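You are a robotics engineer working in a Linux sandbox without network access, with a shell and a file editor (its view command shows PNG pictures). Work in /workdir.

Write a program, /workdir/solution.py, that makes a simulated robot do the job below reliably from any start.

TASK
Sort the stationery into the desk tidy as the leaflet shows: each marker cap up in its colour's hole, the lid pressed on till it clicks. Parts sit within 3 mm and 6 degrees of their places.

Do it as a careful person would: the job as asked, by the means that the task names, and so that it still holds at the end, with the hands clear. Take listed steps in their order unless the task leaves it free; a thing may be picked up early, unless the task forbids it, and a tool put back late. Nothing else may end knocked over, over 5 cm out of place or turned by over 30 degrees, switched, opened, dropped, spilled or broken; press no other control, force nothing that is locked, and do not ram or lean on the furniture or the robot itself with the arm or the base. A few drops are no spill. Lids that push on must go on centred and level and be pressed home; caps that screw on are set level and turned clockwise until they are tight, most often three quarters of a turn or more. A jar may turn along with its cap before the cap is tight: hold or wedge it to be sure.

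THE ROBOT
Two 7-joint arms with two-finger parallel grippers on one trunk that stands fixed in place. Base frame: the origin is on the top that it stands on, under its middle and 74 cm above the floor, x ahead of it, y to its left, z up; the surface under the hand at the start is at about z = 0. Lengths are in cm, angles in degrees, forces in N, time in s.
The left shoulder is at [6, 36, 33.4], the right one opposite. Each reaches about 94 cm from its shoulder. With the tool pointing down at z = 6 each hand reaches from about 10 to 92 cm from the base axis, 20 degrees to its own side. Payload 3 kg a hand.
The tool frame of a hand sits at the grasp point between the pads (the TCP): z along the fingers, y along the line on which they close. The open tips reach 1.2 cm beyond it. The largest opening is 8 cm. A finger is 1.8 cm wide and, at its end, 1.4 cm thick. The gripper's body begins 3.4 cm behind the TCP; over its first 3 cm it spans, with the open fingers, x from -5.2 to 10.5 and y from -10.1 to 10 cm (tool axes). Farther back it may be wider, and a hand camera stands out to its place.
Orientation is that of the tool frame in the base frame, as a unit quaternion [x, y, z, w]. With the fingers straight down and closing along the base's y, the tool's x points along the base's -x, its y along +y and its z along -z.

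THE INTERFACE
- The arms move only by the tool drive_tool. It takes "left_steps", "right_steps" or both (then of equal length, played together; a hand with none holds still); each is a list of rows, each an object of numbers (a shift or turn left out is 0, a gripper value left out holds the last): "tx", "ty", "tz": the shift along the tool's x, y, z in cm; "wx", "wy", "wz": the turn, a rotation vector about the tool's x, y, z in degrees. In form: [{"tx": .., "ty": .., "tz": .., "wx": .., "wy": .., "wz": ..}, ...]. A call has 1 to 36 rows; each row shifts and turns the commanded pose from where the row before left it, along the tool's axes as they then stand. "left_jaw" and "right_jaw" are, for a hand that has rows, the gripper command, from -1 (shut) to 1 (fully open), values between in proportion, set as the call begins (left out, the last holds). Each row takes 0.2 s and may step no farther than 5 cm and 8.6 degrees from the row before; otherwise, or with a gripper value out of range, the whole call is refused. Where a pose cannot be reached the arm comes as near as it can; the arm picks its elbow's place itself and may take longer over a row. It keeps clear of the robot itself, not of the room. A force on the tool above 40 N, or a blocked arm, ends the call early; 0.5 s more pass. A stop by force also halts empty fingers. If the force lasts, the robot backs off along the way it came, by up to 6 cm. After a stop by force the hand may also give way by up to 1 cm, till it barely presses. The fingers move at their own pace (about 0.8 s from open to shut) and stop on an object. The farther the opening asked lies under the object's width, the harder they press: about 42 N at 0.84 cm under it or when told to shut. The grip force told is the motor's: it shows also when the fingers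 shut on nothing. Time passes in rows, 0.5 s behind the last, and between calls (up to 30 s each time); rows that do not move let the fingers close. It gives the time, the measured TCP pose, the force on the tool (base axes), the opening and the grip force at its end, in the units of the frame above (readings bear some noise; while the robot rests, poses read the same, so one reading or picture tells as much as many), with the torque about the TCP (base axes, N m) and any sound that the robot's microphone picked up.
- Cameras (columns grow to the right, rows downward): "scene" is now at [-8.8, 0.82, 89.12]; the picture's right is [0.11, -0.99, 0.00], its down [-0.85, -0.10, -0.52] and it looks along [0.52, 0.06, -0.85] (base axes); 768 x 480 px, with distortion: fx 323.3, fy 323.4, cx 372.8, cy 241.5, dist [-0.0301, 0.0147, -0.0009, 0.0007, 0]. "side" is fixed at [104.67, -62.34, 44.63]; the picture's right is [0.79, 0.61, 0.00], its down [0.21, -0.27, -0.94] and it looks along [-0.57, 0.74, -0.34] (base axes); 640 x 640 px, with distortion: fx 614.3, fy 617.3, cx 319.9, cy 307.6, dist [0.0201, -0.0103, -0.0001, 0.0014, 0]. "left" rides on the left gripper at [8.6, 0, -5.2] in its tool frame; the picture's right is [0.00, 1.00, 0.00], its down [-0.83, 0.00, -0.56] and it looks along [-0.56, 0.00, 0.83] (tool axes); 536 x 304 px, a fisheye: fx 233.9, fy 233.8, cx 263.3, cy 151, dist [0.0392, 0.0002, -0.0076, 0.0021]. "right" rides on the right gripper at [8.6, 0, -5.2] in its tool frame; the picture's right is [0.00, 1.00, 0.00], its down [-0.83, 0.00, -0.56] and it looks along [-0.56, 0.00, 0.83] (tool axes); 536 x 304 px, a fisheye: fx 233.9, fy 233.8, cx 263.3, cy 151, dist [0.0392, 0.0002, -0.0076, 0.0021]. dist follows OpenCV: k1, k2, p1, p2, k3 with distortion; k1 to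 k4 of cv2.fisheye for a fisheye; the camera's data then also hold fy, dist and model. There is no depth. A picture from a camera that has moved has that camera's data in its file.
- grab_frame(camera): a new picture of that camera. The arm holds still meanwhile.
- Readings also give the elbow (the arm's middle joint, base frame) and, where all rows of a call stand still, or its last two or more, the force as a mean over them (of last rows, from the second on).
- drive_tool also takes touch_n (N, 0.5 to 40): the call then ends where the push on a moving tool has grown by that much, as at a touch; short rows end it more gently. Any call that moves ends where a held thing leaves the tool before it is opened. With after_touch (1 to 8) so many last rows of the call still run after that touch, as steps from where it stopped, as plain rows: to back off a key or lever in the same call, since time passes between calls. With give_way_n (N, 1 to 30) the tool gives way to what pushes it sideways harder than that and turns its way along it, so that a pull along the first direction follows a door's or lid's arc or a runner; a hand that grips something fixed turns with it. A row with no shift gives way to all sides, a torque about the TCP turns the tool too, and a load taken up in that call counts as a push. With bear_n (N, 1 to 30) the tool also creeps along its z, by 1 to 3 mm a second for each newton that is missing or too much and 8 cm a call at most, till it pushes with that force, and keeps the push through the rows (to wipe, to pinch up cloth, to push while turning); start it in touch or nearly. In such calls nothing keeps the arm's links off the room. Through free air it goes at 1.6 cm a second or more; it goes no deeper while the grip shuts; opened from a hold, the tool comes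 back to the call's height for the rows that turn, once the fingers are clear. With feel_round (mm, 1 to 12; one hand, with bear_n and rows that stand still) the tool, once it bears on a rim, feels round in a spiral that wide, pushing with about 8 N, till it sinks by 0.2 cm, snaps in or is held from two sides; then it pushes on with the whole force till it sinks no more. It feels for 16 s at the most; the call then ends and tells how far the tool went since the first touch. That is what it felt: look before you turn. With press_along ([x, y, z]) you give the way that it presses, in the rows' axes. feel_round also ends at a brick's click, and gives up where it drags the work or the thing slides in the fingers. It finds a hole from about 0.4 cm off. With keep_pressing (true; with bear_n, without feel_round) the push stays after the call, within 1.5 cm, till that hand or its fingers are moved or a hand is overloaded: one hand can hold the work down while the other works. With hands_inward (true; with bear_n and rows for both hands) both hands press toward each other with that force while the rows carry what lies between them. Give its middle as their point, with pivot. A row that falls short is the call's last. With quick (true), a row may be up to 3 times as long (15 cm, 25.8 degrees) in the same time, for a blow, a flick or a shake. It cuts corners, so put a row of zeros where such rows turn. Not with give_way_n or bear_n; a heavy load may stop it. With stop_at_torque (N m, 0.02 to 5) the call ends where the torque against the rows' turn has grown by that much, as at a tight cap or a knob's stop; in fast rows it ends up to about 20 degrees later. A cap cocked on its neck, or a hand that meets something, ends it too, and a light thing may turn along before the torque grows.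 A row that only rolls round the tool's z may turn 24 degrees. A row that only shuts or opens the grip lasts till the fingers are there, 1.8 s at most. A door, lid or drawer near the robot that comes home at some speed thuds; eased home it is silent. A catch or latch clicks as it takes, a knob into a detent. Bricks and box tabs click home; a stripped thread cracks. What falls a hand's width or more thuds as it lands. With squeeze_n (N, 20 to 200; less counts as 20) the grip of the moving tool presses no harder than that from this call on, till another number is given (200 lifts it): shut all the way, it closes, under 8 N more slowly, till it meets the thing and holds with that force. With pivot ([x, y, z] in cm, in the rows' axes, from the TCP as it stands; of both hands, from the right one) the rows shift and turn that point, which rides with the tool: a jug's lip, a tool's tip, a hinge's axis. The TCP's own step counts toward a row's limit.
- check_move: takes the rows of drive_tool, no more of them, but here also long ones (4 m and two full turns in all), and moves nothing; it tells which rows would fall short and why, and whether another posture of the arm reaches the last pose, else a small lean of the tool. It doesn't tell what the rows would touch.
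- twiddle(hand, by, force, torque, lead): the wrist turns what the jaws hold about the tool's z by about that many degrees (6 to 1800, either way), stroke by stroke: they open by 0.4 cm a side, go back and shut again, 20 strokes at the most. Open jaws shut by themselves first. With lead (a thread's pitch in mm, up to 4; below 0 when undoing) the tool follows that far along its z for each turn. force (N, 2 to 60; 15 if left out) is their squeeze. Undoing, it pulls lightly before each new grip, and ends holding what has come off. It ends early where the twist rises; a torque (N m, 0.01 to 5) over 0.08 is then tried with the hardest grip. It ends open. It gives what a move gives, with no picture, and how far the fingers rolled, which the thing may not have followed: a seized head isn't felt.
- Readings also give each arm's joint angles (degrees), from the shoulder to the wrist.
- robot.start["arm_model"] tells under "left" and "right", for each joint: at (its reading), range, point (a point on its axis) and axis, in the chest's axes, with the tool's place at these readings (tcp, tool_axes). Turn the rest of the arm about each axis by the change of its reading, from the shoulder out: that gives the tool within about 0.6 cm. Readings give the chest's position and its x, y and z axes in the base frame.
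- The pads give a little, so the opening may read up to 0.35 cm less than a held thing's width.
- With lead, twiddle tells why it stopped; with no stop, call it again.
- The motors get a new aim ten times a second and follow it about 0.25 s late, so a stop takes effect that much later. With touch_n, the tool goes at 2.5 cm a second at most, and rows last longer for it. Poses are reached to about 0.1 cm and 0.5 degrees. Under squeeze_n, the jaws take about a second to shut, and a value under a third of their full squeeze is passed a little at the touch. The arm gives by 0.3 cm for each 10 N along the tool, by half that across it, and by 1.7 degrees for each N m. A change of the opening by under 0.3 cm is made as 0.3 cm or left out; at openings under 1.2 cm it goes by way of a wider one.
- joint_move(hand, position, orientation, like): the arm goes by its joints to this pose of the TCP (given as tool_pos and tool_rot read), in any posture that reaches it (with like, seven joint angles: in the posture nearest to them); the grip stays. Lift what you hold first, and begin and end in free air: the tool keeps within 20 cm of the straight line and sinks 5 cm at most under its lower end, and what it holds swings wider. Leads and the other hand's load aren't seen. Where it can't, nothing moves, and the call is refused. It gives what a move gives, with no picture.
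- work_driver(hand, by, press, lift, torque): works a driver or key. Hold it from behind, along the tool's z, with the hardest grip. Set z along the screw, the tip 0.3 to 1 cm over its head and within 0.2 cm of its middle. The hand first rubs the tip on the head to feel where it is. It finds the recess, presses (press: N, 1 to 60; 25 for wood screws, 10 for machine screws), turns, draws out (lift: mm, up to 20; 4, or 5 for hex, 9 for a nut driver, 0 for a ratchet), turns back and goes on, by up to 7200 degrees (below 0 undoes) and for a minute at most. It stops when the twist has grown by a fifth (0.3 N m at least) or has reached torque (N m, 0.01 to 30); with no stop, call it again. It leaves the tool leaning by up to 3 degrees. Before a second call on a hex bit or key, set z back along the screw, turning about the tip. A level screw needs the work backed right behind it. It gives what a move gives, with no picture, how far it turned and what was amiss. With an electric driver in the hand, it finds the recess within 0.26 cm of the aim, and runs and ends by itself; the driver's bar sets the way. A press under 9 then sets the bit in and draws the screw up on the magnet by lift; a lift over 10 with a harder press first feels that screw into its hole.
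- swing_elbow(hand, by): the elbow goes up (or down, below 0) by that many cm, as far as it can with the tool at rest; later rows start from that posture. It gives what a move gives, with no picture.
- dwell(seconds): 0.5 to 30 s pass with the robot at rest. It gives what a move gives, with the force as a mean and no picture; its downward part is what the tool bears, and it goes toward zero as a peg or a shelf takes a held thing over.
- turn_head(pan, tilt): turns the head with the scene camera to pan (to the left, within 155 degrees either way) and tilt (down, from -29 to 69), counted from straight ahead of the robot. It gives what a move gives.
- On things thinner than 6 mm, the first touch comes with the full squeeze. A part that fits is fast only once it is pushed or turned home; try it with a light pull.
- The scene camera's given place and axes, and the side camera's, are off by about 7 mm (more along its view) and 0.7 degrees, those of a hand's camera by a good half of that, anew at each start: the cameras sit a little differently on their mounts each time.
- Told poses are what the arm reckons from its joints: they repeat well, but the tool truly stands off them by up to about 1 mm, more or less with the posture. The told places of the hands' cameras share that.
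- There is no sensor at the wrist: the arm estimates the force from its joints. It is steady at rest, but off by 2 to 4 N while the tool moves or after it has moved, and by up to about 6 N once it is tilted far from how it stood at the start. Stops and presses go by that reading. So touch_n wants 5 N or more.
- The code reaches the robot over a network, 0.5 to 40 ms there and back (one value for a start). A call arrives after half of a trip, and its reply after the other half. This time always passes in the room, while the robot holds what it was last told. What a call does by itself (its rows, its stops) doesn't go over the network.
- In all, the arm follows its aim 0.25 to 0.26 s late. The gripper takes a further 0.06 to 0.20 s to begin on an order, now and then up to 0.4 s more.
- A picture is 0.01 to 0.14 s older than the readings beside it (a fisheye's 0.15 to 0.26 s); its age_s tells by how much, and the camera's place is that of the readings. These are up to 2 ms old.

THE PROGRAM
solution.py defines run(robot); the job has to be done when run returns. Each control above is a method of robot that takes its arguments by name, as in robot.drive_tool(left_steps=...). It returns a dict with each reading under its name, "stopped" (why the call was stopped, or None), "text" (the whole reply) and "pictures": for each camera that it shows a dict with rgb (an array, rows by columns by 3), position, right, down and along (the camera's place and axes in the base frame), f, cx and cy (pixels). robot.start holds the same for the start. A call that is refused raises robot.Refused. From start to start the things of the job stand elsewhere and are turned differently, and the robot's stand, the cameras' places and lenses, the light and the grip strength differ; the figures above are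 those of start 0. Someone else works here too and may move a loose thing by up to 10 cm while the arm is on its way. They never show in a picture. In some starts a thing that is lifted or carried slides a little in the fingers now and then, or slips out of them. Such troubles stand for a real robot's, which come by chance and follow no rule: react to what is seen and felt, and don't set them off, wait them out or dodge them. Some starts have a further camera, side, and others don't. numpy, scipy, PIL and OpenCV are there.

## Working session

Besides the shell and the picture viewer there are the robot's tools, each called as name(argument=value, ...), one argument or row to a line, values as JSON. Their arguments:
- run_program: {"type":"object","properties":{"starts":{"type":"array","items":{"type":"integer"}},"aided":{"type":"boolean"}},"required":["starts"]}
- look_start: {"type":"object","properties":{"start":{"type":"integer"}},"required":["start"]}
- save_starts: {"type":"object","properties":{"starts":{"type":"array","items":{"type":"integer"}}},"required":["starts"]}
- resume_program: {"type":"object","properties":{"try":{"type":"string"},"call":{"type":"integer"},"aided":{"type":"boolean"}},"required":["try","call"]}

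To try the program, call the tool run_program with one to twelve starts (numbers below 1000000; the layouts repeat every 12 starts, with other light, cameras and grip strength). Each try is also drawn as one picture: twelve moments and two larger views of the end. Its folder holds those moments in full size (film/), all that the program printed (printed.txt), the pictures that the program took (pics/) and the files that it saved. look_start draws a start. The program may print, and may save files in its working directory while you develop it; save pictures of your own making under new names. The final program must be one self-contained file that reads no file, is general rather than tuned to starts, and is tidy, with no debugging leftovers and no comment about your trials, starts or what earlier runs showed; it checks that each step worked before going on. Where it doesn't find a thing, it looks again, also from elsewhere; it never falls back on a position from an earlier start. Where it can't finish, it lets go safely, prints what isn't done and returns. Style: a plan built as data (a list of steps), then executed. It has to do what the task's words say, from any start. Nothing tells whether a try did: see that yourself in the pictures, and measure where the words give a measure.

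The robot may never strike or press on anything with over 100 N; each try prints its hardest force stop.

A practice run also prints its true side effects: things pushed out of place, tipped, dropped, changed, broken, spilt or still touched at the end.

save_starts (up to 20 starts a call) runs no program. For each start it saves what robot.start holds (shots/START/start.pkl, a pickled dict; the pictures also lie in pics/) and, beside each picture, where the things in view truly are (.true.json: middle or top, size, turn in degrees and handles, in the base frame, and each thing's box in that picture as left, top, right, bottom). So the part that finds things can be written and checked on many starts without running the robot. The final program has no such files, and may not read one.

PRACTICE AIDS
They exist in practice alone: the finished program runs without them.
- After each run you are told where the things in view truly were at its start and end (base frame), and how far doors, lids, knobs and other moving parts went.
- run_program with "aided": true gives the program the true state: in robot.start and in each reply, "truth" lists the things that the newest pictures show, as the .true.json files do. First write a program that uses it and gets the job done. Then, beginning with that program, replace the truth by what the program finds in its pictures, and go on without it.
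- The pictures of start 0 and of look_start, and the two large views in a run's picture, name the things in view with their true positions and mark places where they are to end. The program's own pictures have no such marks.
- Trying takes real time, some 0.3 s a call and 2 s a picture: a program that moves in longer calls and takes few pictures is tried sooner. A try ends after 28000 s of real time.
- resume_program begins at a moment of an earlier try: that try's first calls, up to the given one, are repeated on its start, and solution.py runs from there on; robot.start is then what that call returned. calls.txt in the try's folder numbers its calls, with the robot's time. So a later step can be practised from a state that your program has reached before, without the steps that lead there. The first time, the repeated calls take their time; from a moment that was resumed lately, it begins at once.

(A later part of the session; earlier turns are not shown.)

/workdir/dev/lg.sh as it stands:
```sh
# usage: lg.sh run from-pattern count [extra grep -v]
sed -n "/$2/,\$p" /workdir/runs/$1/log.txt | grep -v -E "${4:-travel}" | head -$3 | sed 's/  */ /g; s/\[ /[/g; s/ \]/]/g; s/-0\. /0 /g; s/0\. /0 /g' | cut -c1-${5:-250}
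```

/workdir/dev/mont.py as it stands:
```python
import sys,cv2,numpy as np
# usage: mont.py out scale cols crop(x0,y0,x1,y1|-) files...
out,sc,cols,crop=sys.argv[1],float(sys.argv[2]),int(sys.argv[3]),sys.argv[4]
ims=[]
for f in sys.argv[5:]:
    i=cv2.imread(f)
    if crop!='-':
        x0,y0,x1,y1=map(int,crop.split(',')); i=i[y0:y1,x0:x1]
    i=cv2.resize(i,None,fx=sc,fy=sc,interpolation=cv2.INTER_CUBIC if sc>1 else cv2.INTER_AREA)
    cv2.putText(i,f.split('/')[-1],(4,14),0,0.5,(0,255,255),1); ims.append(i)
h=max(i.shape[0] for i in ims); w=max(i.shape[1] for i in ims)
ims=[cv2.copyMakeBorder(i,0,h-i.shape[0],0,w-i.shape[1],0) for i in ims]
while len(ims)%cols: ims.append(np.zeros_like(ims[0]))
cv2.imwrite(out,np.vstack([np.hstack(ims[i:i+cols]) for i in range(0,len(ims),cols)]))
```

run_program(
  starts=[137,138,139,140,141,147],
  aided=true,
)

```text
start 137: the program ran to its end; ended at 654 s after 382 calls; force stops 0; side effects: none; picture: runs/015_start137/film.png
truly, at the start (base frame, cm): bamboo base middle [46.5, 11.8, 1.8], turned 90.0 degrees; mesh pot middle [42.5, -13.2, 5.4], turned 98.0 degrees; marker grid middle [54.5, -13.7, 3.1], turned 170.0 degrees; red flipchart marker middle [62.8, -6.9, 1.7], turned 96.0 degrees; black flipchart marker middle [62.7, -0.7, 1.7], turned -94.0 degrees; green flipchart marker middle [62.6, 5.1, 1.7], turned 83.0 degrees; blue flipchart marker middle [62.6, 10.8, 1.7], turned 94.0 degrees; frosted case middle [46.0, 36.8, 3.2], turned -178.0 degrees; divider middle [48.0, -26.7, 3.4], turned 90.0 degrees; memo block middle [64.5, 24.1, 1.8], turned -74.0 degrees; divider middle [48.0, -22.7, 3.4], turned 90.0 degrees; memo block middle [65.2, 32.1, 1.8], turned 101.0 degrees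; big pink clip middle [65.0, -16.2, 1.4], turned 160.0 degrees; big green clip middle [68.7, 42.3, 1.2], turned 75.0 degrees; frosted lid middle [46.0, 50.0, 2.3], turned -180.0 degrees; slotted block middle [48.0, -24.7, 1.7], turned 90.0 degrees
truly, at the end (base frame, cm): bamboo base middle [46.5, 11.8, 1.8], turned 90.0 degrees; mesh pot middle [46.5, 0.1, 6.4], turned 90.0 degrees; marker grid middle [46.6, 0.1, 10.9], turned 90.0 degrees; red flipchart marker middle [48.4, -1.6, 9.1], turned 45.0 degrees; black flipchart marker middle [44.8, -1.6, 9.1], turned 0.0 degrees; green flipchart marker middle [48.3, 1.8, 9.1], turned 113.0 degrees; blue flipchart marker middle [44.7, 1.8, 9.1], turned -179.0 degrees; frosted case middle [46.5, 17.1, 4.2], turned 90.0 degrees; divider middle [48.0, -26.7, 3.4], turned 90.0 degrees; memo block middle [64.5, 24.1, 1.8], turned -74.0 degrees; divider middle [48.0, -22.7, 3.4], turned 90.0 degrees; memo block middle [65.2, 32.1, 1.8], turned 101.0 degrees; big pink clip middle [65.0, -16.2, 1.4], turned 160.0 degrees; big green clip middle [68.8, 42.3, 1.2], turned 75.0 degrees; frosted lid middle [46.0, 50.0, 2.3], turned -180.0 degrees; slotted block middle [48.0, -24.7, 1.7], turned 90.0 degrees
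first divider: there is no way to take the first divider to its place
first divider: there is no way to take the first divider to its place
first divider: there is no way to take the first divider to its place
first divider: there is no way to take the first divider to its place
first divider: there is no way to take the first divider to its place
Not done: first divider, second divider, first memo block, second memo block, pink clip, green clip, lid
red:

Traceback (most recent call last):
  File "solution.py", line 1517, in run
    try: _S['job'] = Job(_Robot(robot)); _S['job'].run()
                                         ~~~~~~~~~~~~~^^
  File "solution.py", line 1431, in run
    while left and self.do(left[0]) and self.recheck(left[0].recheck):
                   ~~~~~~~^^^^^^^^^
  File "solution.py", line 1473, in g
    r = f(s, *a, **k)
  File "solution.py", line 1403, in do
    print(f"{step.thing}: {trouble}")
    ~~~~~^^^^^^^^^^^^^^^^^^^^^^^^^^^^
  File "solution.py", line 1514, in print
    if _S['prints'] == _LIMIT: raise RuntimeError('enough')
                               ^^^^^^^^^^^^^^^^^^^^^^^^^^^^
RuntimeError: enough

start 138: the program ran to its end; ended at 1253 s after 881 calls; force stops 0; side effects: none; picture: runs/015_start138/film.png
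truly, at the start (base frame, cm): bamboo base middle [46.5, 11.8, 1.8], turned 90.0 degrees; mesh pot middle [42.5, -13.2, 5.4], turned 98.0 degrees; marker grid middle [54.5, -13.7, 3.1], turned 170.0 degrees; red flipchart marker middle [62.8, -6.9, 1.7], turned 96.0 degrees; black flipchart marker middle [62.7, -0.6, 1.7], turned -94.0 degrees; green flipchart marker middle [62.6, 5.1, 1.7], turned 83.0 degrees; blue flipchart marker middle [62.6, 10.9, 1.7], turned 94.0 degrees; frosted case middle [46.0, 36.8, 3.2], turned -178.0 degrees; divider middle [48.0, -26.7, 3.4], turned 90.0 degrees; memo block middle [65.7, 20.4, 1.8], turned 87.0 degrees; divider middle [48.0, -22.7, 3.4], turned 90.0 degrees; memo block middle [64.5, 28.3, 1.8], turned 104.0 degrees; big pink clip middle [65.0, -16.2, 1.4], turned 160.0 degrees; big green clip middle [64.5, 39.9, 1.4], turned 25.0 degrees; frosted lid middle [46.0, 50.0, 2.3], turned -180.0 degrees; stationery board middle [52.5, 12.8, 0.5], turned 90.0 degrees
truly, at the end (base frame, cm): bamboo base middle [46.6, 11.8, 1.8], turned 90.0 degrees; mesh pot middle [46.5, 0.1, 6.4], turned 90.0 degrees; marker grid middle [46.4, 0.1, 10.9], turned 90.0 degrees; red flipchart marker middle [48.1, -1.6, 9.1], turned 45.0 degrees; black flipchart marker middle [44.7, -1.5, 9.1], turned 0.0 degrees; green flipchart marker middle [48.1, 1.8, 9.1], turned 113.0 degrees; blue flipchart marker middle [44.7, 1.8, 9.1], turned 180.0 degrees; frosted case middle [46.6, 17.0, 4.2], turned 90.0 degrees; divider middle [47.9, -33.1, 0.1], turned 96.0 degrees; memo block middle [65.7, 20.4, 1.8], turned 87.0 degrees; divider middle [48.0, -22.9, 3.4], turned 90.0 degrees; memo block middle [64.5, 28.3, 1.8], turned 104.0 degrees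; big pink clip middle [65.0, -16.2, 1.4], turned 160.0 degrees; big green clip middle [64.5, 39.9, 1.4], turned 25.0 degrees; frosted lid middle [46.0, 50.0, 2.3], turned -180.0 degrees; slotted block middle [48.0, -24.9, 1.7], turned 90.0 degrees
case: the case doesn't go in
case: the case doesn't go in
case: the case doesn't go in
first divider: the first divider doesn't go in
first divider: the first divider doesn't go in
Not done: first divider, second divider, first memo block, second memo block, pink clip, green clip, lid
red:

Traceback (most recent call last):
  File "solution.py", line 1517, in run
    try: _S['job'] = Job(_Robot(robot)); _S['job'].run()
                                         ~~~~~~~~~~~~~^^
  File "solution.py", line 1431, in run
    while left and self.do(left[0]) and self.recheck(left[0].recheck):
                   ~~~~~~~^^^^^^^^^
  File "solution.py", line 1473, in g
    r = f(s, *a, **k)
  File "solution.py", line 1403, in do
    print(f"{step.thing}: {trouble}")
    ~~~~~^^^^^^^^^^^^^^^^^^^^^^^^^^^^
  File "solution.py", line 1514, in print
    if _S['prints'] == _LIMIT: raise RuntimeError('enough')
                               ^^^^^^^^^^^^^^^^^^^^^^^^^^^^
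RuntimeError: enough

start 139: the program ran to its end; ended at 705 s after 401 calls; force stops 0; side effects: none; picture: runs/015_start139/film.png
truly, at the start (base frame, cm): bamboo base middle [45.0, 15.3, 1.8], turned -103.0 degrees; mesh pot middle [42.5, -8.2, 5.4], turned 98.0 degrees; marker grid middle [54.5, -8.7, 3.1], turned 170.0 degrees; red flipchart marker middle [62.8, -1.9, 1.7], turned 96.0 degrees; black flipchart marker middle [62.7, 4.3, 1.7], turned -94.0 degrees; green flipchart marker middle [62.6, 10.1, 1.7], turned 83.0 degrees; blue flipchart marker middle [62.6, 15.8, 1.7], turned 94.0 degrees; frosted case middle [46.0, 41.8, 3.2], turned -178.0 degrees; divider middle [48.0, -21.7, 3.4], turned 90.0 degrees; memo block middle [67.7, 23.6, 1.8], turned -3.0 degrees; divider middle [48.0, -17.7, 3.4], turned 90.0 degrees; memo block middle [69.2, 34.1, 1.8], turned -172.0 degrees; big pink clip middle [65.0, -11.2, 1.4], turned 160.0 degrees; big green clip middle [64.5, 44.8, 1.4], turned 25.0 degrees; frosted lid middle [46.0, 55.0, 2.3], turned 180.0 degrees; slotted block middle [48.0, -19.7, 1.7], turned 90.0 degrees
truly, at the end (base frame, cm): bamboo base middle [45.0, 15.3, 1.8], turned -103.0 degrees; mesh pot middle [47.5, 26.8, 6.4], turned 78.0 degrees; marker grid middle [47.5, 26.7, 10.9], turned -102.0 degrees; red flipchart marker middle [46.2, 28.8, 9.1], turned 168.0 degrees; black flipchart marker middle [49.6, 28.0, 9.1], turned 78.0 degrees; green flipchart marker middle [45.3, 25.5, 9.1], turned -12.0 degrees; blue flipchart marker middle [48.8, 24.7, 9.1], turned 55.0 degrees; frosted case middle [46.0, 41.8, 3.2], turned -178.0 degrees; divider middle [48.0, -21.7, 3.4], turned 90.0 degrees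; memo block middle [67.7, 23.6, 1.8], turned -3.0 degrees; divider middle [48.0, -17.7, 3.4], turned 90.0 degrees; memo block middle [69.2, 34.1, 1.8], turned -172.0 degrees; big pink clip middle [65.0, -11.3, 1.4], turned 160.0 degrees; big green clip middle [64.5, 44.8, 1.4], turned 25.0 degrees; frosted lid middle [46.0, 55.0, 2.3], turned -180.0 degrees; slotted block middle [48.0, -19.7, 1.7], turned 90.0 degrees
green marker: there is no way to take the green marker to its place
green marker: there is no way to take the green marker to its place
green marker: there is no way to take the green marker to its place
green marker: there is no way to take the green marker to its place
green marker: there is no way to take the green marker to its place
Not done: black marker, case, first divider, second divider, first memo block, second memo block, pink clip, green clip, lid
", line 1431, in run
    while left and self.do(left[0]) and self.recheck(left[0].recheck):
                                        ~~~~~~~~~~~~^^^^^^^^^^^^^^^^^
  File "solution.py", line 1414, in recheck
    return all([self.seated(step, views) or self.do(step) for step in steps])
                                            ~~~~~~~^^^^^^
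  File "solution.py", line 1473, in g
    r = f(s, *a, **k)
  File "solution.py", line 1403, in do
    print(f"{step.thing}: {trouble}")
    ~~~~~^^^^^^^^^^^^^^^^^^^^^^^^^^^^
  File "solution.py", line 1514, in print
    if _S['prints'] == _LIMIT: raise RuntimeError('enough')
                               ^^^^^^^^^^^^^^^^^^^^^^^^^^^^
RuntimeError: enough

start 140: the program ran to its end; ended at 1056 s after 641 calls; force stops 0; side effects: none; picture: runs/015_start140/film.png
truly, at the start (base frame, cm): bamboo base middle [46.5, 11.8, 1.8], turned 90.0 degrees; mesh pot middle [42.5, -13.2, 5.4], turned 98.0 degrees; marker grid middle [54.5, -13.7, 3.1], turned 170.0 degrees; red flipchart marker middle [62.8, -6.9, 1.7], turned 96.0 degrees; black flipchart marker middle [62.7, -0.7, 1.7], turned -94.0 degrees; green flipchart marker middle [62.6, 5.1, 1.7], turned 83.0 degrees; blue flipchart marker middle [62.6, 10.8, 1.7], turned 94.0 degrees; frosted case middle [46.0, 36.8, 3.2], turned -178.0 degrees; divider middle [48.0, -26.7, 3.4], turned 90.0 degrees; memo block middle [68.1, 19.0, 1.8], turned -7.0 degrees; divider middle [48.0, -22.7, 3.4], turned 90.0 degrees; memo block middle [59.8, 24.0, 1.8], turned -163.0 degrees; big pink clip middle [65.0, -16.2, 1.4], turned 160.0 degrees; big green clip middle [64.5, 39.8, 1.4], turned 25.0 degrees; frosted lid middle [36.0, 50.5, 2.3], turned 179.0 degrees; stationery board middle [52.5, 12.8, 0.5], turned 90.0 degrees
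truly, at the end (base frame, cm): bamboo base middle [46.4, 11.8, 1.8], turned 90.0 degrees; mesh pot middle [46.4, 0.1, 6.4], turned 90.0 degrees; marker grid middle [46.4, 0.1, 10.9], turned 90.0 degrees; red flipchart marker middle [48.1, -1.7, 9.1], turned 45.0 degrees; black flipchart marker middle [44.6, -1.6, 9.1], turned 0.0 degrees; green flipchart marker middle [48.2, 1.9, 9.1], turned 114.0 degrees; blue flipchart marker middle [44.5, 1.8, 9.1], turned -180.0 degrees; frosted case middle [46.5, 17.1, 4.2], turned 90.0 degrees; divider middle [46.5, 13.4, 4.3], turned -90.0 degrees; memo block middle [46.6, 17.1, 4.9], turned 90.0 degrees; divider middle [46.4, 20.9, 4.3], turned -90.0 degrees; memo block middle [46.4, 17.0, 3.2], turned -91.0 degrees; big pink clip middle [46.3, 10.1, 2.8], turned 90.0 degrees; big green clip middle [46.2, 24.1, 2.8], turned 91.0 degrees; frosted lid middle [46.5, 17.1, 7.1], turned 90.0 degrees; slotted block middle [48.0, -24.7, 1.7], turned 90.0 degrees
Everything is in its place.

start 141: the program ran to its end; ended at 641 s after 376 calls; force stops 0; side effects: none; picture: runs/015_start141/film.png
truly, at the start (base frame, cm): bamboo base middle [46.5, 11.8, 1.8], turned 90.0 degrees; mesh pot middle [37.1, -14.5, 5.4], turned 21.0 degrees; marker grid middle [54.5, -13.7, 3.1], turned 170.0 degrees; red flipchart marker middle [62.8, -6.9, 1.7], turned 96.0 degrees; black flipchart marker middle [62.7, -0.6, 1.7], turned -94.0 degrees; green flipchart marker middle [62.6, 5.1, 1.7], turned 83.0 degrees; blue flipchart marker middle [62.6, 10.9, 1.7], turned 94.0 degrees; frosted case middle [46.0, 36.8, 3.2], turned -178.0 degrees; divider middle [48.0, -26.7, 3.4], turned 90.0 degrees; memo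 block middle [56.8, 26.4, 1.8], turned -177.0 degrees; divider middle [48.0, -22.7, 3.4], turned 90.0 degrees; memo block middle [69.5, 27.6, 1.8], turned 166.0 degrees; big pink clip middle [65.0, -16.2, 1.4], turned 160.0 degrees; big green clip middle [64.5, 39.9, 1.4], turned 25.0 degrees; frosted lid middle [46.0, 50.0, 2.3], turned -180.0 degrees; slotted block middle [48.0, -24.7, 1.7], turned 90.0 degrees
truly, at the end (base frame, cm): bamboo base middle [46.5, 11.8, 1.8], turned 90.0 degrees; mesh pot middle [46.4, 0.1, 6.4], turned 0.0 degrees; marker grid middle [46.5, 0.1, 10.9], turned 90.0 degrees; red flipchart marker middle [48.2, -1.6, 9.1], turned 46.0 degrees; black flipchart marker middle [44.7, -1.6, 9.1], turned 1.0 degrees; green flipchart marker middle [48.2, 1.9, 9.1], turned 114.0 degrees; blue flipchart marker middle [44.6, 1.8, 9.1], turned -179.0 degrees; frosted case middle [46.5, 16.9, 4.2], turned 90.0 degrees; divider middle [48.0, -26.7, 3.4], turned 90.0 degrees; memo block middle [56.8, 26.4, 1.8], turned -177.0 degrees; divider middle [48.0, -22.7, 3.4], turned 90.0 degrees; memo block middle [69.5, 27.6, 1.8], turned 166.0 degrees; big pink clip middle [65.0, -16.2, 1.4], turned 160.0 degrees; big green clip middle [64.5, 39.9, 1.4], turned 25.0 degrees; frosted lid middle [46.0, 50.0, 2.3], turned -180.0 degrees; slotted block middle [48.0, -24.7, 1.7], turned 90.0 degrees
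first divider: there is no way to take the first divider to its place
first divider: there is no way to take the first divider to its place
first divider: there is no way to take the first divider to its place
first divider: there is no way to take the first divider to its place
first divider: there is no way to take the first divider to its place
Not done: first divider, second divider, first memo block, second memo block, pink clip, green clip, lid
red:

Traceback (most recent call last):
  File "solution.py", line 1517, in run
    try: _S['job'] = Job(_Robot(robot)); _S['job'].run()
                                         ~~~~~~~~~~~~~^^
  File "solution.py", line 1431, in run
    while left and self.do(left[0]) and self.recheck(left[0].recheck):
                   ~~~~~~~^^^^^^^^^
  File "solution.py", line 1473, in g
    r = f(s, *a, **k)
  File "solution.py", line 1403, in do
    print(f"{step.thing}: {trouble}")
    ~~~~~^^^^^^^^^^^^^^^^^^^^^^^^^^^^
  File "solution.py", line 1514, in print
    if _S['prints'] == _LIMIT: raise RuntimeError('enough')
                               ^^^^^^^^^^^^^^^^^^^^^^^^^^^^
RuntimeError: enough

start 147: the program ran to its end; ended at 1197 s after 755 calls; force stops 0; side effects: none; picture: runs/015_start147/film.png
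truly, at the start (base frame, cm): bamboo base middle [46.5, 11.8, 1.8], turned 90.0 degrees; mesh pot middle [34.9, -19.2, 5.4], turned 107.0 degrees; marker grid middle [54.5, -13.7, 3.1], turned 170.0 degrees; red flipchart marker middle [62.8, -6.9, 1.7], turned 96.0 degrees; black flipchart marker middle [62.7, -0.6, 1.7], turned -94.0 degrees; green flipchart marker middle [62.6, 5.1, 1.7], turned 83.0 degrees; blue flipchart marker middle [62.6, 10.9, 1.7], turned 94.0 degrees; frosted case middle [46.0, 36.8, 3.2], turned -178.0 degrees; divider middle [48.0, -26.7, 3.4], turned 90.0 degrees; memo block middle [63.5, 18.8, 1.8], turned 81.0 degrees; divider middle [48.0, -22.7, 3.4], turned 90.0 degrees; memo block middle [64.5, 28.3, 1.8], turned 104.0 degrees; big pink clip middle [65.0, -16.2, 1.4], turned 160.0 degrees; big green clip middle [64.5, 39.9, 1.4], turned 25.0 degrees; frosted lid middle [46.0, 50.0, 2.3], turned -180.0 degrees; slotted block middle [48.0, -24.7, 1.7], turned 90.0 degrees
truly, at the end (base frame, cm): bamboo base middle [46.5, 11.8, 1.8], turned 90.0 degrees; mesh pot middle [46.5, 0.1, 6.4], turned 90.0 degrees; marker grid middle [46.5, 0.1, 10.9], turned 90.0 degrees; red flipchart marker middle [48.2, -1.6, 9.1], turned 45.0 degrees; black flipchart marker middle [44.8, -1.6, 9.1], turned 1.0 degrees; green flipchart marker middle [48.2, 1.8, 9.1], turned 113.0 degrees; blue flipchart marker middle [44.6, 1.8, 9.1], turned -180.0 degrees; frosted case middle [46.6, 17.0, 4.2], turned 90.0 degrees; divider middle [46.5, 13.3, 4.3], turned -90.0 degrees; memo block middle [46.5, 17.0, 3.2], turned 90.0 degrees; divider middle [46.5, 20.8, 4.3], turned -90.0 degrees; memo block middle [46.5, 16.9, 4.9], turned 90.0 degrees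; big pink clip middle [46.4, 10.0, 2.8], turned 90.0 degrees; big green clip middle [46.0, 24.0, 2.8], turned 91.0 degrees; frosted lid middle [46.0, 50.0, 2.3], turned -180.0 degrees; slotted block middle [48.0, -24.5, 1.7], turned 90.0 degrees
pot: the pot doesn't go in
second memo block: stopped in row 3 (left hand): the held thing left the tool; the commanded pose is now the measured one
green clip: not in its place
green clip: there is no way to take the green clip to its place
green clip: there is no way to take the green clip to its place
Not done: green clip, lid
red:

Traceback (most recent call last):
  File "solution.py", line 1517, in run
    try: _S['job'] = Job(_Robot(robot)); _S['job'].run()
                                         ~~~~~~~~~~~~~^^
  File "solution.py", line 1431, in run
    while left and self.do(left[0]) and self.recheck(left[0].recheck):
                   ~~~~~~~^^^^^^^^^
  File "solution.py", line 1473, in g
    r = f(s, *a, **k)
  File "solution.py", line 1403, in do
    print(f"{step.thing}: {trouble}")
    ~~~~~^^^^^^^^^^^^^^^^^^^^^^^^^^^^
  File "solution.py", line 1514, in print
    if _S['prints'] == _LIMIT: raise RuntimeError('enough')
                               ^^^^^^^^^^^^^^^^^^^^^^^^^^^^
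RuntimeError: enough
```

```bash
cd /workdir; echo 137; grep -E "found.*(divider|holder)" runs/015_start137/log.txt | cut -c1-150; echo 141;  grep -E "found.*(divider|holder)" runs/015_start141/log.txt| cut -c1-150; bash dev/lg.sh 015_start137 "== first div" 8 "travel" 200; echo 138; bash dev/lg.sh 015_start138 "== case" 24 "travel" 220
```

```text
137
  63   89.5   found first divider [ 47.95 -26.84   1.4 ] y90.2 l0.0 0.93 TRUE d[-0.05 -0.14 -0.05] dy0.2 tilt0
  63   89.5   found second divider [ 47.98 -22.79   1.39] y90.1 l0.0 0.94 TRUE d[-0.02 -0.09 -0.06] dy0.1 tilt0
  63   89.5   found holder [ 47.97 -24.81   0.9 ] y90.2 l0.0 0.0 TRUE d[-0.03 -0.11  0.  ] dy0.2 tilt0
141
  63   89.1   found first divider [ 47.95 -22.76   1.39] y90.3 l0.0 0.92 TRUE d[-0.04 -0.06 -0.06] dy0.3 tilt0
  63   89.1   found second divider [ 47.95 -26.81   1.41] y90.4 l0.0 0.89 TRUE d[-0.05 -0.11 -0.04] dy0.4 tilt0
  63   89.1   found holder [ 47.95 -24.78   0.9 ] y90.3 l0.0 0.0 TRUE d[-0.05 -0.08  0.  ] dy0.3 tilt0
 320 545.5 ===== first divider
 320 545.5 PRINT first divider: there is no way to take the first divider to its place
 337 571.7 search first divider True [48.09 -26.72 1.4] y89.7 l2.6 [(1.58, 0.89), (1.49, 0.87), (1.46, 0.88), (0.93, 0.37), (1.19, 0.65), (1.38, 0.84), (0.53, 0.0), (0.53, 0.0), (0.99, 0.46)] TRUE d[0
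 337 571.7 PRINT first divider: there is no way to take the first divider to its place
 351 596.2 search second divider True [48.03 -22.65 1.48] y90.0 l0.7 [(1.6, 0.89), (1.55, 0.9), (1.54, 0.89), (1.51, 0.89), (1.12, 0.57), (0.52, 0.0), (1.15, 0.63), (0.99, 0.48), (0.51, 0.0)] TRUE d[0
 351 596.2 PRINT first divider: there is no way to take the first divider to its place
 365 620.9 PRINT first divider: there is no way to take the first divider to its place
 379 644.2 PRINT first divider: there is no way to take the first divider to its place
138
 285 480.6 ===== case
 285 480.6 choose case left 0 [-4. 16. -2. 154. 4. 10 -9.]
 293 498.6 search case True [46.06 36.86 0.93] y1.7 l0.0 [(1.49, 0.94), (1.44, 0.94), (1.1, 0.65), (1.24, 0.81)] TRUE d[0.06 0.07 0.03] dy-0.3 tilt0
 293 498.6 approach [46.06 36.86 0.93] y1.7 l0.0 [0.04 0 -0.03 0.04 0.03 -0.02] TRUE d[0.06 0.07 0.03] dy-0.3 tilt0
 301 510.8 jaws 0 0.31 [45.97 41.26 4.39]
 307 519.0 line_up grip [-0.05 -0.08 -0.03 -0.2 -0.12 -0.19] [0.98 0.97 24.] TRUE d[-0.12 -0.23 0.03] dy0.0 tilt0 | parent [0.94 0.24 14.] TRUE d[0.01 -0.01 -0.05] dy-0.2 tilt0 off [-0.06 0 0 0 -0.02 -0.03]
 313 525.1 line_up grip [-0.01 -0.06 -0.02 -0.23 -0.03 -0.19] [0.91 0.96 24.] TRUE d[-0.06 -0.12 0.] dy0.0 tilt0 | parent [0.99 0.87 10.] TRUE d[0.03 -0.01 -0.05] dy-0.0 tilt0 off [-0.1 -0.01 0.01 0.01 -0.08 0.05]
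 319 533.0 stop touch [] [51.03, 16.96, 5.98] [-0.6, 0.7, -1.4] 0.31 
 319 533.0 lower False height 0.00 [-0.04 -0.03 0.64]
 321 534.1 line_up grip [-0.05 -0.06 -0.02 -0.2 0.04 -0.16] [0.92 0.96 24.] TRUE d[-0.14 -0.2 -0.03] dy0.5 tilt0 | parent [0.65 0.22 25.] TRUE d[-0.03 -0.01 -0.05] dy-0.4 tilt0 off [0.07 0 0 0 0.15 -0.17]
 325 540.1 stop touch [] [50.99, 16.98, 5.85] [0.1, 0.7, -2.2] 0.31 
 325 540.1 lower False height 0.00 [-0.05 -0.02 0.52]
 327 541.2 line_up grip [-0.02 -0.07 -0.06 -0.2 0.19 -0.24] [0.93 0.97 24.] TRUE d[-0.07 -0.21 0.01] dy0.3 tilt1 | parent [1. 0.78 9.] TRUE d[0 -0.01 -0.05] dy-0.2 tilt0 off [-0.08 -0.01 0.01 0.01 -0.09 0.07]
 331 546.8 stop touch [] [51.27, 17.01, 6.32] [-0.7, 1.2, -1.9] 0.31 
 331 546.8 lower False height 0.00 [0 0.02 1.02]
 333 547.9 line_up grip [0 -0.08 -0.04 -0.17 0.06 -0.22] [0.93 0.97 24.] TRUE d[-0.07 -0.18 -0.01] dy-0.2 tilt1 | parent [0.92 0.22 27.] TRUE d[-0.02 -0.01 -0.05] dy-0.4 tilt0 off [-0.08 -0.05 0.05 0.02 0.01 -0.08]
 338 552.5 line_up grip [0 -0.06 -0.03 -0.18 0.13 -0.21] [0.93 0.97 24.] TRUE d[-0.08 -0.21 0.06] dy-0.2 tilt1 | parent [0.92 0.87 9.] TRUE d[0 -0.01 -0.05] dy-0.2 tilt0 off [-0.11 -0.01 0.01 0.02 -0.09 0.06]
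 339 554.9 stop touch [] [50.89, 16.92, 5.96] [1.3, 1.3, -0.9] 0.31 
 339 554.9 lower False height 0.00 [0.03 -0.05 0.64]
 341 556.0 line_up grip [0 -0.07 -0.02 -0.28 0.08 -0.21] [0.95 0.97 24.] TRUE d[-0.08 -0.21 0.05] dy0.6 tilt1 | parent [0.97 0.87 10.] TRUE d[0.02 -0.01 -0.05] dy-0.1 tilt0 off [-0.06 -0.01 0.01 0.01 -0.06 0.04]
 347 561.7 line_up grip [0.04 -0.07 -0.03 -0.14 0.18 -0.22] [0.96 0.97 24.] TRUE d[-0.12 -0.18 0.03] dy0.1 tilt1 | parent [0.93 0.87 9.] TRUE d[0.02 -0.01 -0.05] dy-0.1 tilt0 off [-0.07 -0.01 0.01 0 -0.04 0.01]
 353 569.5 stop touch [] [51.11, 16.79, 6.04] [-1.6, 1.6, 2.2] 0.31 
 353 569.5 lower False height 0.00 [0.03 0.06 0.71]
 355 570.6 line_up grip [-0.05 -0.08 -0.04 -0.18 0.14 -0.23] [0.96 0.97 24.] TRUE d[-0.13 -0.21 -0.02] dy-0.1 tilt1 | parent [0.93 0.87 9.] TRUE d[0.02 -0.01 -0.05] dy-0.1 tilt0 off [-0.08 -0.01 0.01 0 -0.03 -0.]
```

```bash
cd /workdir && echo 139; bash dev/lg.sh 015_start139 "seated black" 22 "travel" 200; echo 147;  bash dev/lg.sh 015_start147 "== pot" 14 "travel" 220
```

```text
139
 266 466.5 seated black marker True [0.09 0.02] [-0.08 -0.03 0 0.02 0 0.19] [0.86 0.96 33.] TRUE d[0.1 0.03 0.07] dy-0.5 tilt0
 278 485.1 seated green marker False [0.25 7.01] [-0.3 0.99 0.11 6.9 1.05 0.73] [0.89 0.75 96.] TRUE d[-0.05 0.11 0.11] dy0.1 tilt6
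 278 485.1 ===== green marker
 290 503.0 seated green marker False [0.32 7.62] [-0.38 1.1 0.14 7.47 1.3 0.81] [0.84 0.84 99.] TRUE d[-0.09 0.17 0.14] dy0.2 tilt6
 290 503.0 PRINT green marker: there is no way to take the green marker to its place
 317 551.0 seated green marker False [0.26 7.54] [-0.16 1.1 0.13 7.48 0.48 -1.77] [0.87 0.85 100.] TRUE d[0.01 0.14 0.13] dy-2.4 tilt6
 317 551.0 PRINT green marker: there is no way to take the green marker to its place
 344 599.1 seated green marker False [0.23 7.45] [-0.1 1.07 0.11 7.39 0.52 -6.77] [0.88 0.85 100.] TRUE d[0.04 0.12 0.11] dy-7.4 tilt6
 344 599.1 PRINT green marker: there is no way to take the green marker to its place
 371 646.6 seated green marker False [0.27 7.56] [-0.19 1.11 0.13 7.48 0.73 -3.56] [0.83 0.85 101.] TRUE d[0 0.15 0.13] dy-4.2 tilt6
 371 646.6 PRINT green marker: there is no way to take the green marker to its place
 398 694.3 seated green marker False [0.27 7.82] [-0.15 1.16 0.14 7.77 0.42 -0.96] [0.87 0.86 99.] TRUE d[0.02 0.16 0.13] dy-1.6 tilt6
 398 694.3 PRINT green marker: there is no way to take the green marker to its place
 401 705.1 PRINT Not done: black marker, case, first divider, second divider, first memo block, second memo block, pink clip, green clip, lid
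 401 705.1 Traceback (most recent call last):
 File "solution.py", line 1397, in do
 self.pick(step, *self.approach(step))
 ~~~~~~~~~~~~~^^^^^^
 File "solution.py", line 1473, in g
 r = f(s, *a, **k)
 File "solution.py", line 1233, in approach
 hand, grasp = self.choose(step)
147
 0 0.0 ===== pot
 63 90.8 mount left [-0.29 0.38 -0.48 -0.33 0.04 -0.32]
 63 90.8 mount right [-0.02 0.03 -0.19 -0.46 0.13 0.23]
 63 90.8 found base [46.49 11.82 0.86] y90.2 l0.0 0.94 TRUE d[-0.01 0.02 -0.04] dy0.2 tilt0
 63 90.8 found case [45.91 36.89 0.92] y2.1 l0.0 0.85 TRUE d[-0.09 0.09 0.02] dy0.1 tilt0
 63 90.8 found lid [45.87 50.11 0.9] y0.1 l0.0 0.97 TRUE d[-0.13 0.11 -0.] dy0.1 tilt0
 63 90.8 found pot [34.89 -19.3 0.89] y17.6 l0.1 0.95 TRUE d[-0.01 -0.09 -0.01] dy0.6 tilt0
 63 90.8 found grid [54.55 -13.72 0.92] y170.2 l0.0 0.87 TRUE d[0.06 -0.02 -0.01] dy0.2 tilt0
 63 90.8 found first memo block [63.48 18.89 0.89] y81.2 l0.0 0.95 TRUE d[-0.02 0.09 -0.06] dy0.2 tilt0
 63 90.8 found second memo block [64.47 28.4 0.89] y104.1 l0.0 0.9 TRUE d[-0.03 0.1 -0.06] dy0.1 tilt0
 63 90.8 found black marker [56.01 -0.19 1.75] y-93.9 l90.0 0.9 TRUE d[0.04 -0.04 0.05] dy0.1 tilt90
 63 90.8 found blue marker [69.32 11.38 1.76] y94.2 l90.0 0.88 TRUE d[-0.01 -0.01 0.06] dy0.2 tilt90
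 63 90.8 found red marker [69.57 -6.18 1.75] y96.0 l90.0 0.89 TRUE d[0.06 0.01 0.05] dy0.0 tilt90
 63 90.8 found green marker [69.34 4.36 1.75] y83.1 l90.0 0.88 TRUE d[0.04 0.07 0.05] dy0.1 tilt90
```

```bash
cd /workdir && echo 147; bash dev/lg.sh 015_start147 "choose pot" 40 "travel|line_up" 150 | head -30; bash dev/lg.sh 015_start147 "choose pot" 14 "travel|stop|lower" 220 | grep line_up | head -4;  echo; bash dev/lg.sh 015_start139 "== green" 60 "travel|line_up|choose|search|approach" 150 | head -24
```

```text
147
 63 90.8 choose pot right 4 [20 3. 8. 161. -2. 15. -78.]
 68 126.8 search pot True [34.89 -19.2 0.9] y17.4 l0.1 [(1.34, 0.75), (1.28, 0.74), (0.88, 0.49), (0.86, 0.47)] TRUE d[0 0.01 -0.] dy0.4 tilt0
 68 126.8 approach [34.89 -19.2 0.9] y17.4 l0.1 [0 -0.03 -0.02 0.04 -0.01 -0.01] TRUE d[0 0.01 -0.] dy0.4 tilt0
 76 139.5 jaws 0 0.3 [38.38 -18.09 8.94]
 88 154.2 stop touch [] [50.16, 0.09, 10.56] [0.2, -0.5, -1.5] 0.3 
 88 154.2 lower False height 0.00 [0.02 -0.03 0.85]
 96 163.1 stop touch [] [50.2, 0.05, 10.54] [0.2, -1.8, 0.7] 0.3 
 96 163.1 lower False height 0.00 [0.06 -0.09 0.87]
 104 172.1 stop touch [] [50.17, 0.23, 10.73] [-0.5, -0.9, 0.5] 0.3 
 104 172.1 lower False height 0.00 [0.03 -0.07 0.97]
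 117 186.7 stop touch [] [50.1, -0.01, 10.24] [0.2, 0.5, -2.6] 0.3 
 117 186.7 lower False height 0.00 [-0.04 0.09 0.46]
 130 200.8 stop touch [] [50.2, 0.07, 10.51] [-0.5, -1.1, -2.5] 0.3 
 130 200.8 lower False height 0.00 [-0.12 -0.02 0.68]
 141 212.5 stop touch [] [49.97, 0.08, 10.66] [0.7, 0.0, -0.8] 0.3 
 141 212.5 lower False height 0.00 [0.03 -0.01 0.92]
 153 225.4 stop touch [] [50.17, 0.41, 10.78] [0.1, -0.1, 0.8] 0.3 
 153 225.4 lower False height 0.00 [-0.02 0.01 0.96]
 164 237.3 stop touch [] [50.18, -0.32, 10.77] [-0.3, 0.3, 0.8] 0.3 
 164 237.3 lower False height 0.00 [0.06 0.03 0.99]
 165 238.4 PRINT pot: the pot doesn't go in
 199 295.2 stop touch [] [50.11, 0.02, 10.6] [0.6, 0.3, -1.6] 0.3 
 199 295.2 lower False height 0.00 [-0.01 -0.05 0.88]
 207 303.9 stop touch [] [50.1, 0.09, 10.74] [-1.5, -0.2, -1.4] 0.3 
 207 303.9 lower False height 0.00 [0.01 0.02 1.04]
 211 308.2 stop touch [] [50.06, 0.3, 10.81] [0.0, -1.1, -0.1] 0.3 
 211 308.2 lower False height 0.00 [-0.05 0.04 1.07]
 225 324.0 stop touch [] [50.2, -0.04, 10.04] [-0.2, -0.7, 0.5] 0.3 
 225 324.0 lower True height 0.00 [0.07 0.09 0.3]
 226 325.9 jaws 1.6 1.59 [50.15 -0.11 10.01]
 82 146.8 line_up grip [0.04 0 -0.13 0.27 -0.18 -0.1] [0.79 0.93 99.] TRUE d[0.07 -0.02 0.19] dy0.1 tilt0 | parent [0.83 0.93 110.] TRUE d[-0.01 0.02 -0.05] dy0.2 tilt0 off [-0.04 0 -0.07 0.06 -0.01 -0.03]
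 87 152.1 line_up grip [0.02 -0.01 -0.09 0.14 0.03 0.] [0.81 0.82 84.] TRUE d[0.13 -0.01 0.17] dy-0.0 tilt0 | parent [0.83 0.92 98.] TRUE d[0 0.02 -0.05] dy0.1 tilt0 off [-0.01 -0.02 -0.09 0.09 0.02 -0.04]
 90 155.3 line_up grip [0.05 0 -0.14 0.23 -0.03 -0.05] [0.82 0.93 101.] TRUE d[0.08 -0.04 0.21] dy0.0 tilt0 | parent [0.81 0.92 98.] TRUE d[0.02 0.02 -0.05] dy0.0 tilt0 off [-0.02 -0.01 -0.07 0.08 0.03 -0.08]
 98 164.2 line_up grip [0.05 0.01 -0.09 0.02 0.13 0.02] [0.8 0.83 84.] TRUE d[0.01 -0.02 0.13] dy-0.0 tilt0 | parent [0.8 0.92 99.] TRUE d[0 0.02 -0.05] dy0.1 tilt0 off [-0.01 -0.01 -0.02 0.07 -0.04 0.07]

 137 232.8 ===== green marker
 144 247.0 stop touch [] [58.03, 10.67, 2.14] [-1.3, 0.3, 0.6] 3.24 
 146 250.8 jaws 0 1.62 [58.03 10.68 2.23]
 161 277.9 stop touch [] [45.33, 25.15, 13.66] [-2.1, 2.2, 0.9] 1.62 
 161 277.9 lower True height 0.00 [0.05 0.09 0.14]
 162 279.8 jaws 2.2 2.22 [45.28 25.13 13.66]
 165 282.7 seated green marker True [0.07 0.01] [-0.07 0 0 0.01 0 -0.07] [0.9 0.78 33.] TRUE d[-0.14 -0.33 0.05] dy0.5 tilt0
 165 282.7 ===== blue marker
 177 304.1 stop touch [] [57.87, 15.45, 2.14] [-1.2, 0.4, 1.1] 3.21 
 179 308.0 jaws 0 1.62 [57.85 15.45 2.24]
 198 337.9 stop touch [] [49.15, 24.52, 13.81] [-1.5, -0.4, 2.2] 1.62 
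 198 337.9 lower True height 0.00 [0.02 -0.01 0.14]
 199 339.8 jaws 2.2 2.22 [49.15 24.52 13.81]
 202 342.6 seated blue marker True [0.09 0.01] [0.01 -0.09 0 -0.01 -0.01 -0.19] [0.86 0.95 33.] TRUE d[0.11 -0.25 0.05] dy-0.5 tilt0
 202 342.6 ===== red marker
 210 359.8 stop touch [] [58.3, -2.43, 2.14] [-2.8, 1.2, 0.0] 3.21 
 212 363.6 jaws 0 1.62 [58.3 -2.42 2.21]
 236 401.7 lower True height 0.00 [0 0 -0.12]
 237 403.6 jaws 2.2 2.22 [46.3 29.28 13.52]
 240 406.4 seated red marker True [0.1 0.02] [-0.02 -0.09 0 0 0.02 -2.03] [0.91 0.73 32.] TRUE d[-0.06 0.13 0.07] dy-2.7 tilt0
 240 406.4 ===== black marker
 249 433.3 jaws 0 1.59 [67.26 3.91 2.11]
 262 462.1 stop touch [] [50.0, 27.97, 13.58] [-1.1, 1.0, 1.2] 1.59 
 262 462.1 lower True height 0.00 [0.02 -0.02 0.12]
```

```bash
cd /workdir && ls runs/015_start138/o3*hovercase* | head -3; python3 dev/mont.py /tmp/m.jpg 1.0 2 - runs/015_start138/o313_hovercase.jpg runs/015_start138/o321_hovercase.jpg $(ls runs/015_start147/o*hoverpot.jpg | sed -n '2p;4p')
```

```text
runs/015_start138/o307_hovercase.jpg
runs/015_start138/o313_hovercase.jpg
runs/015_start138/o321_hovercase.jpg
```

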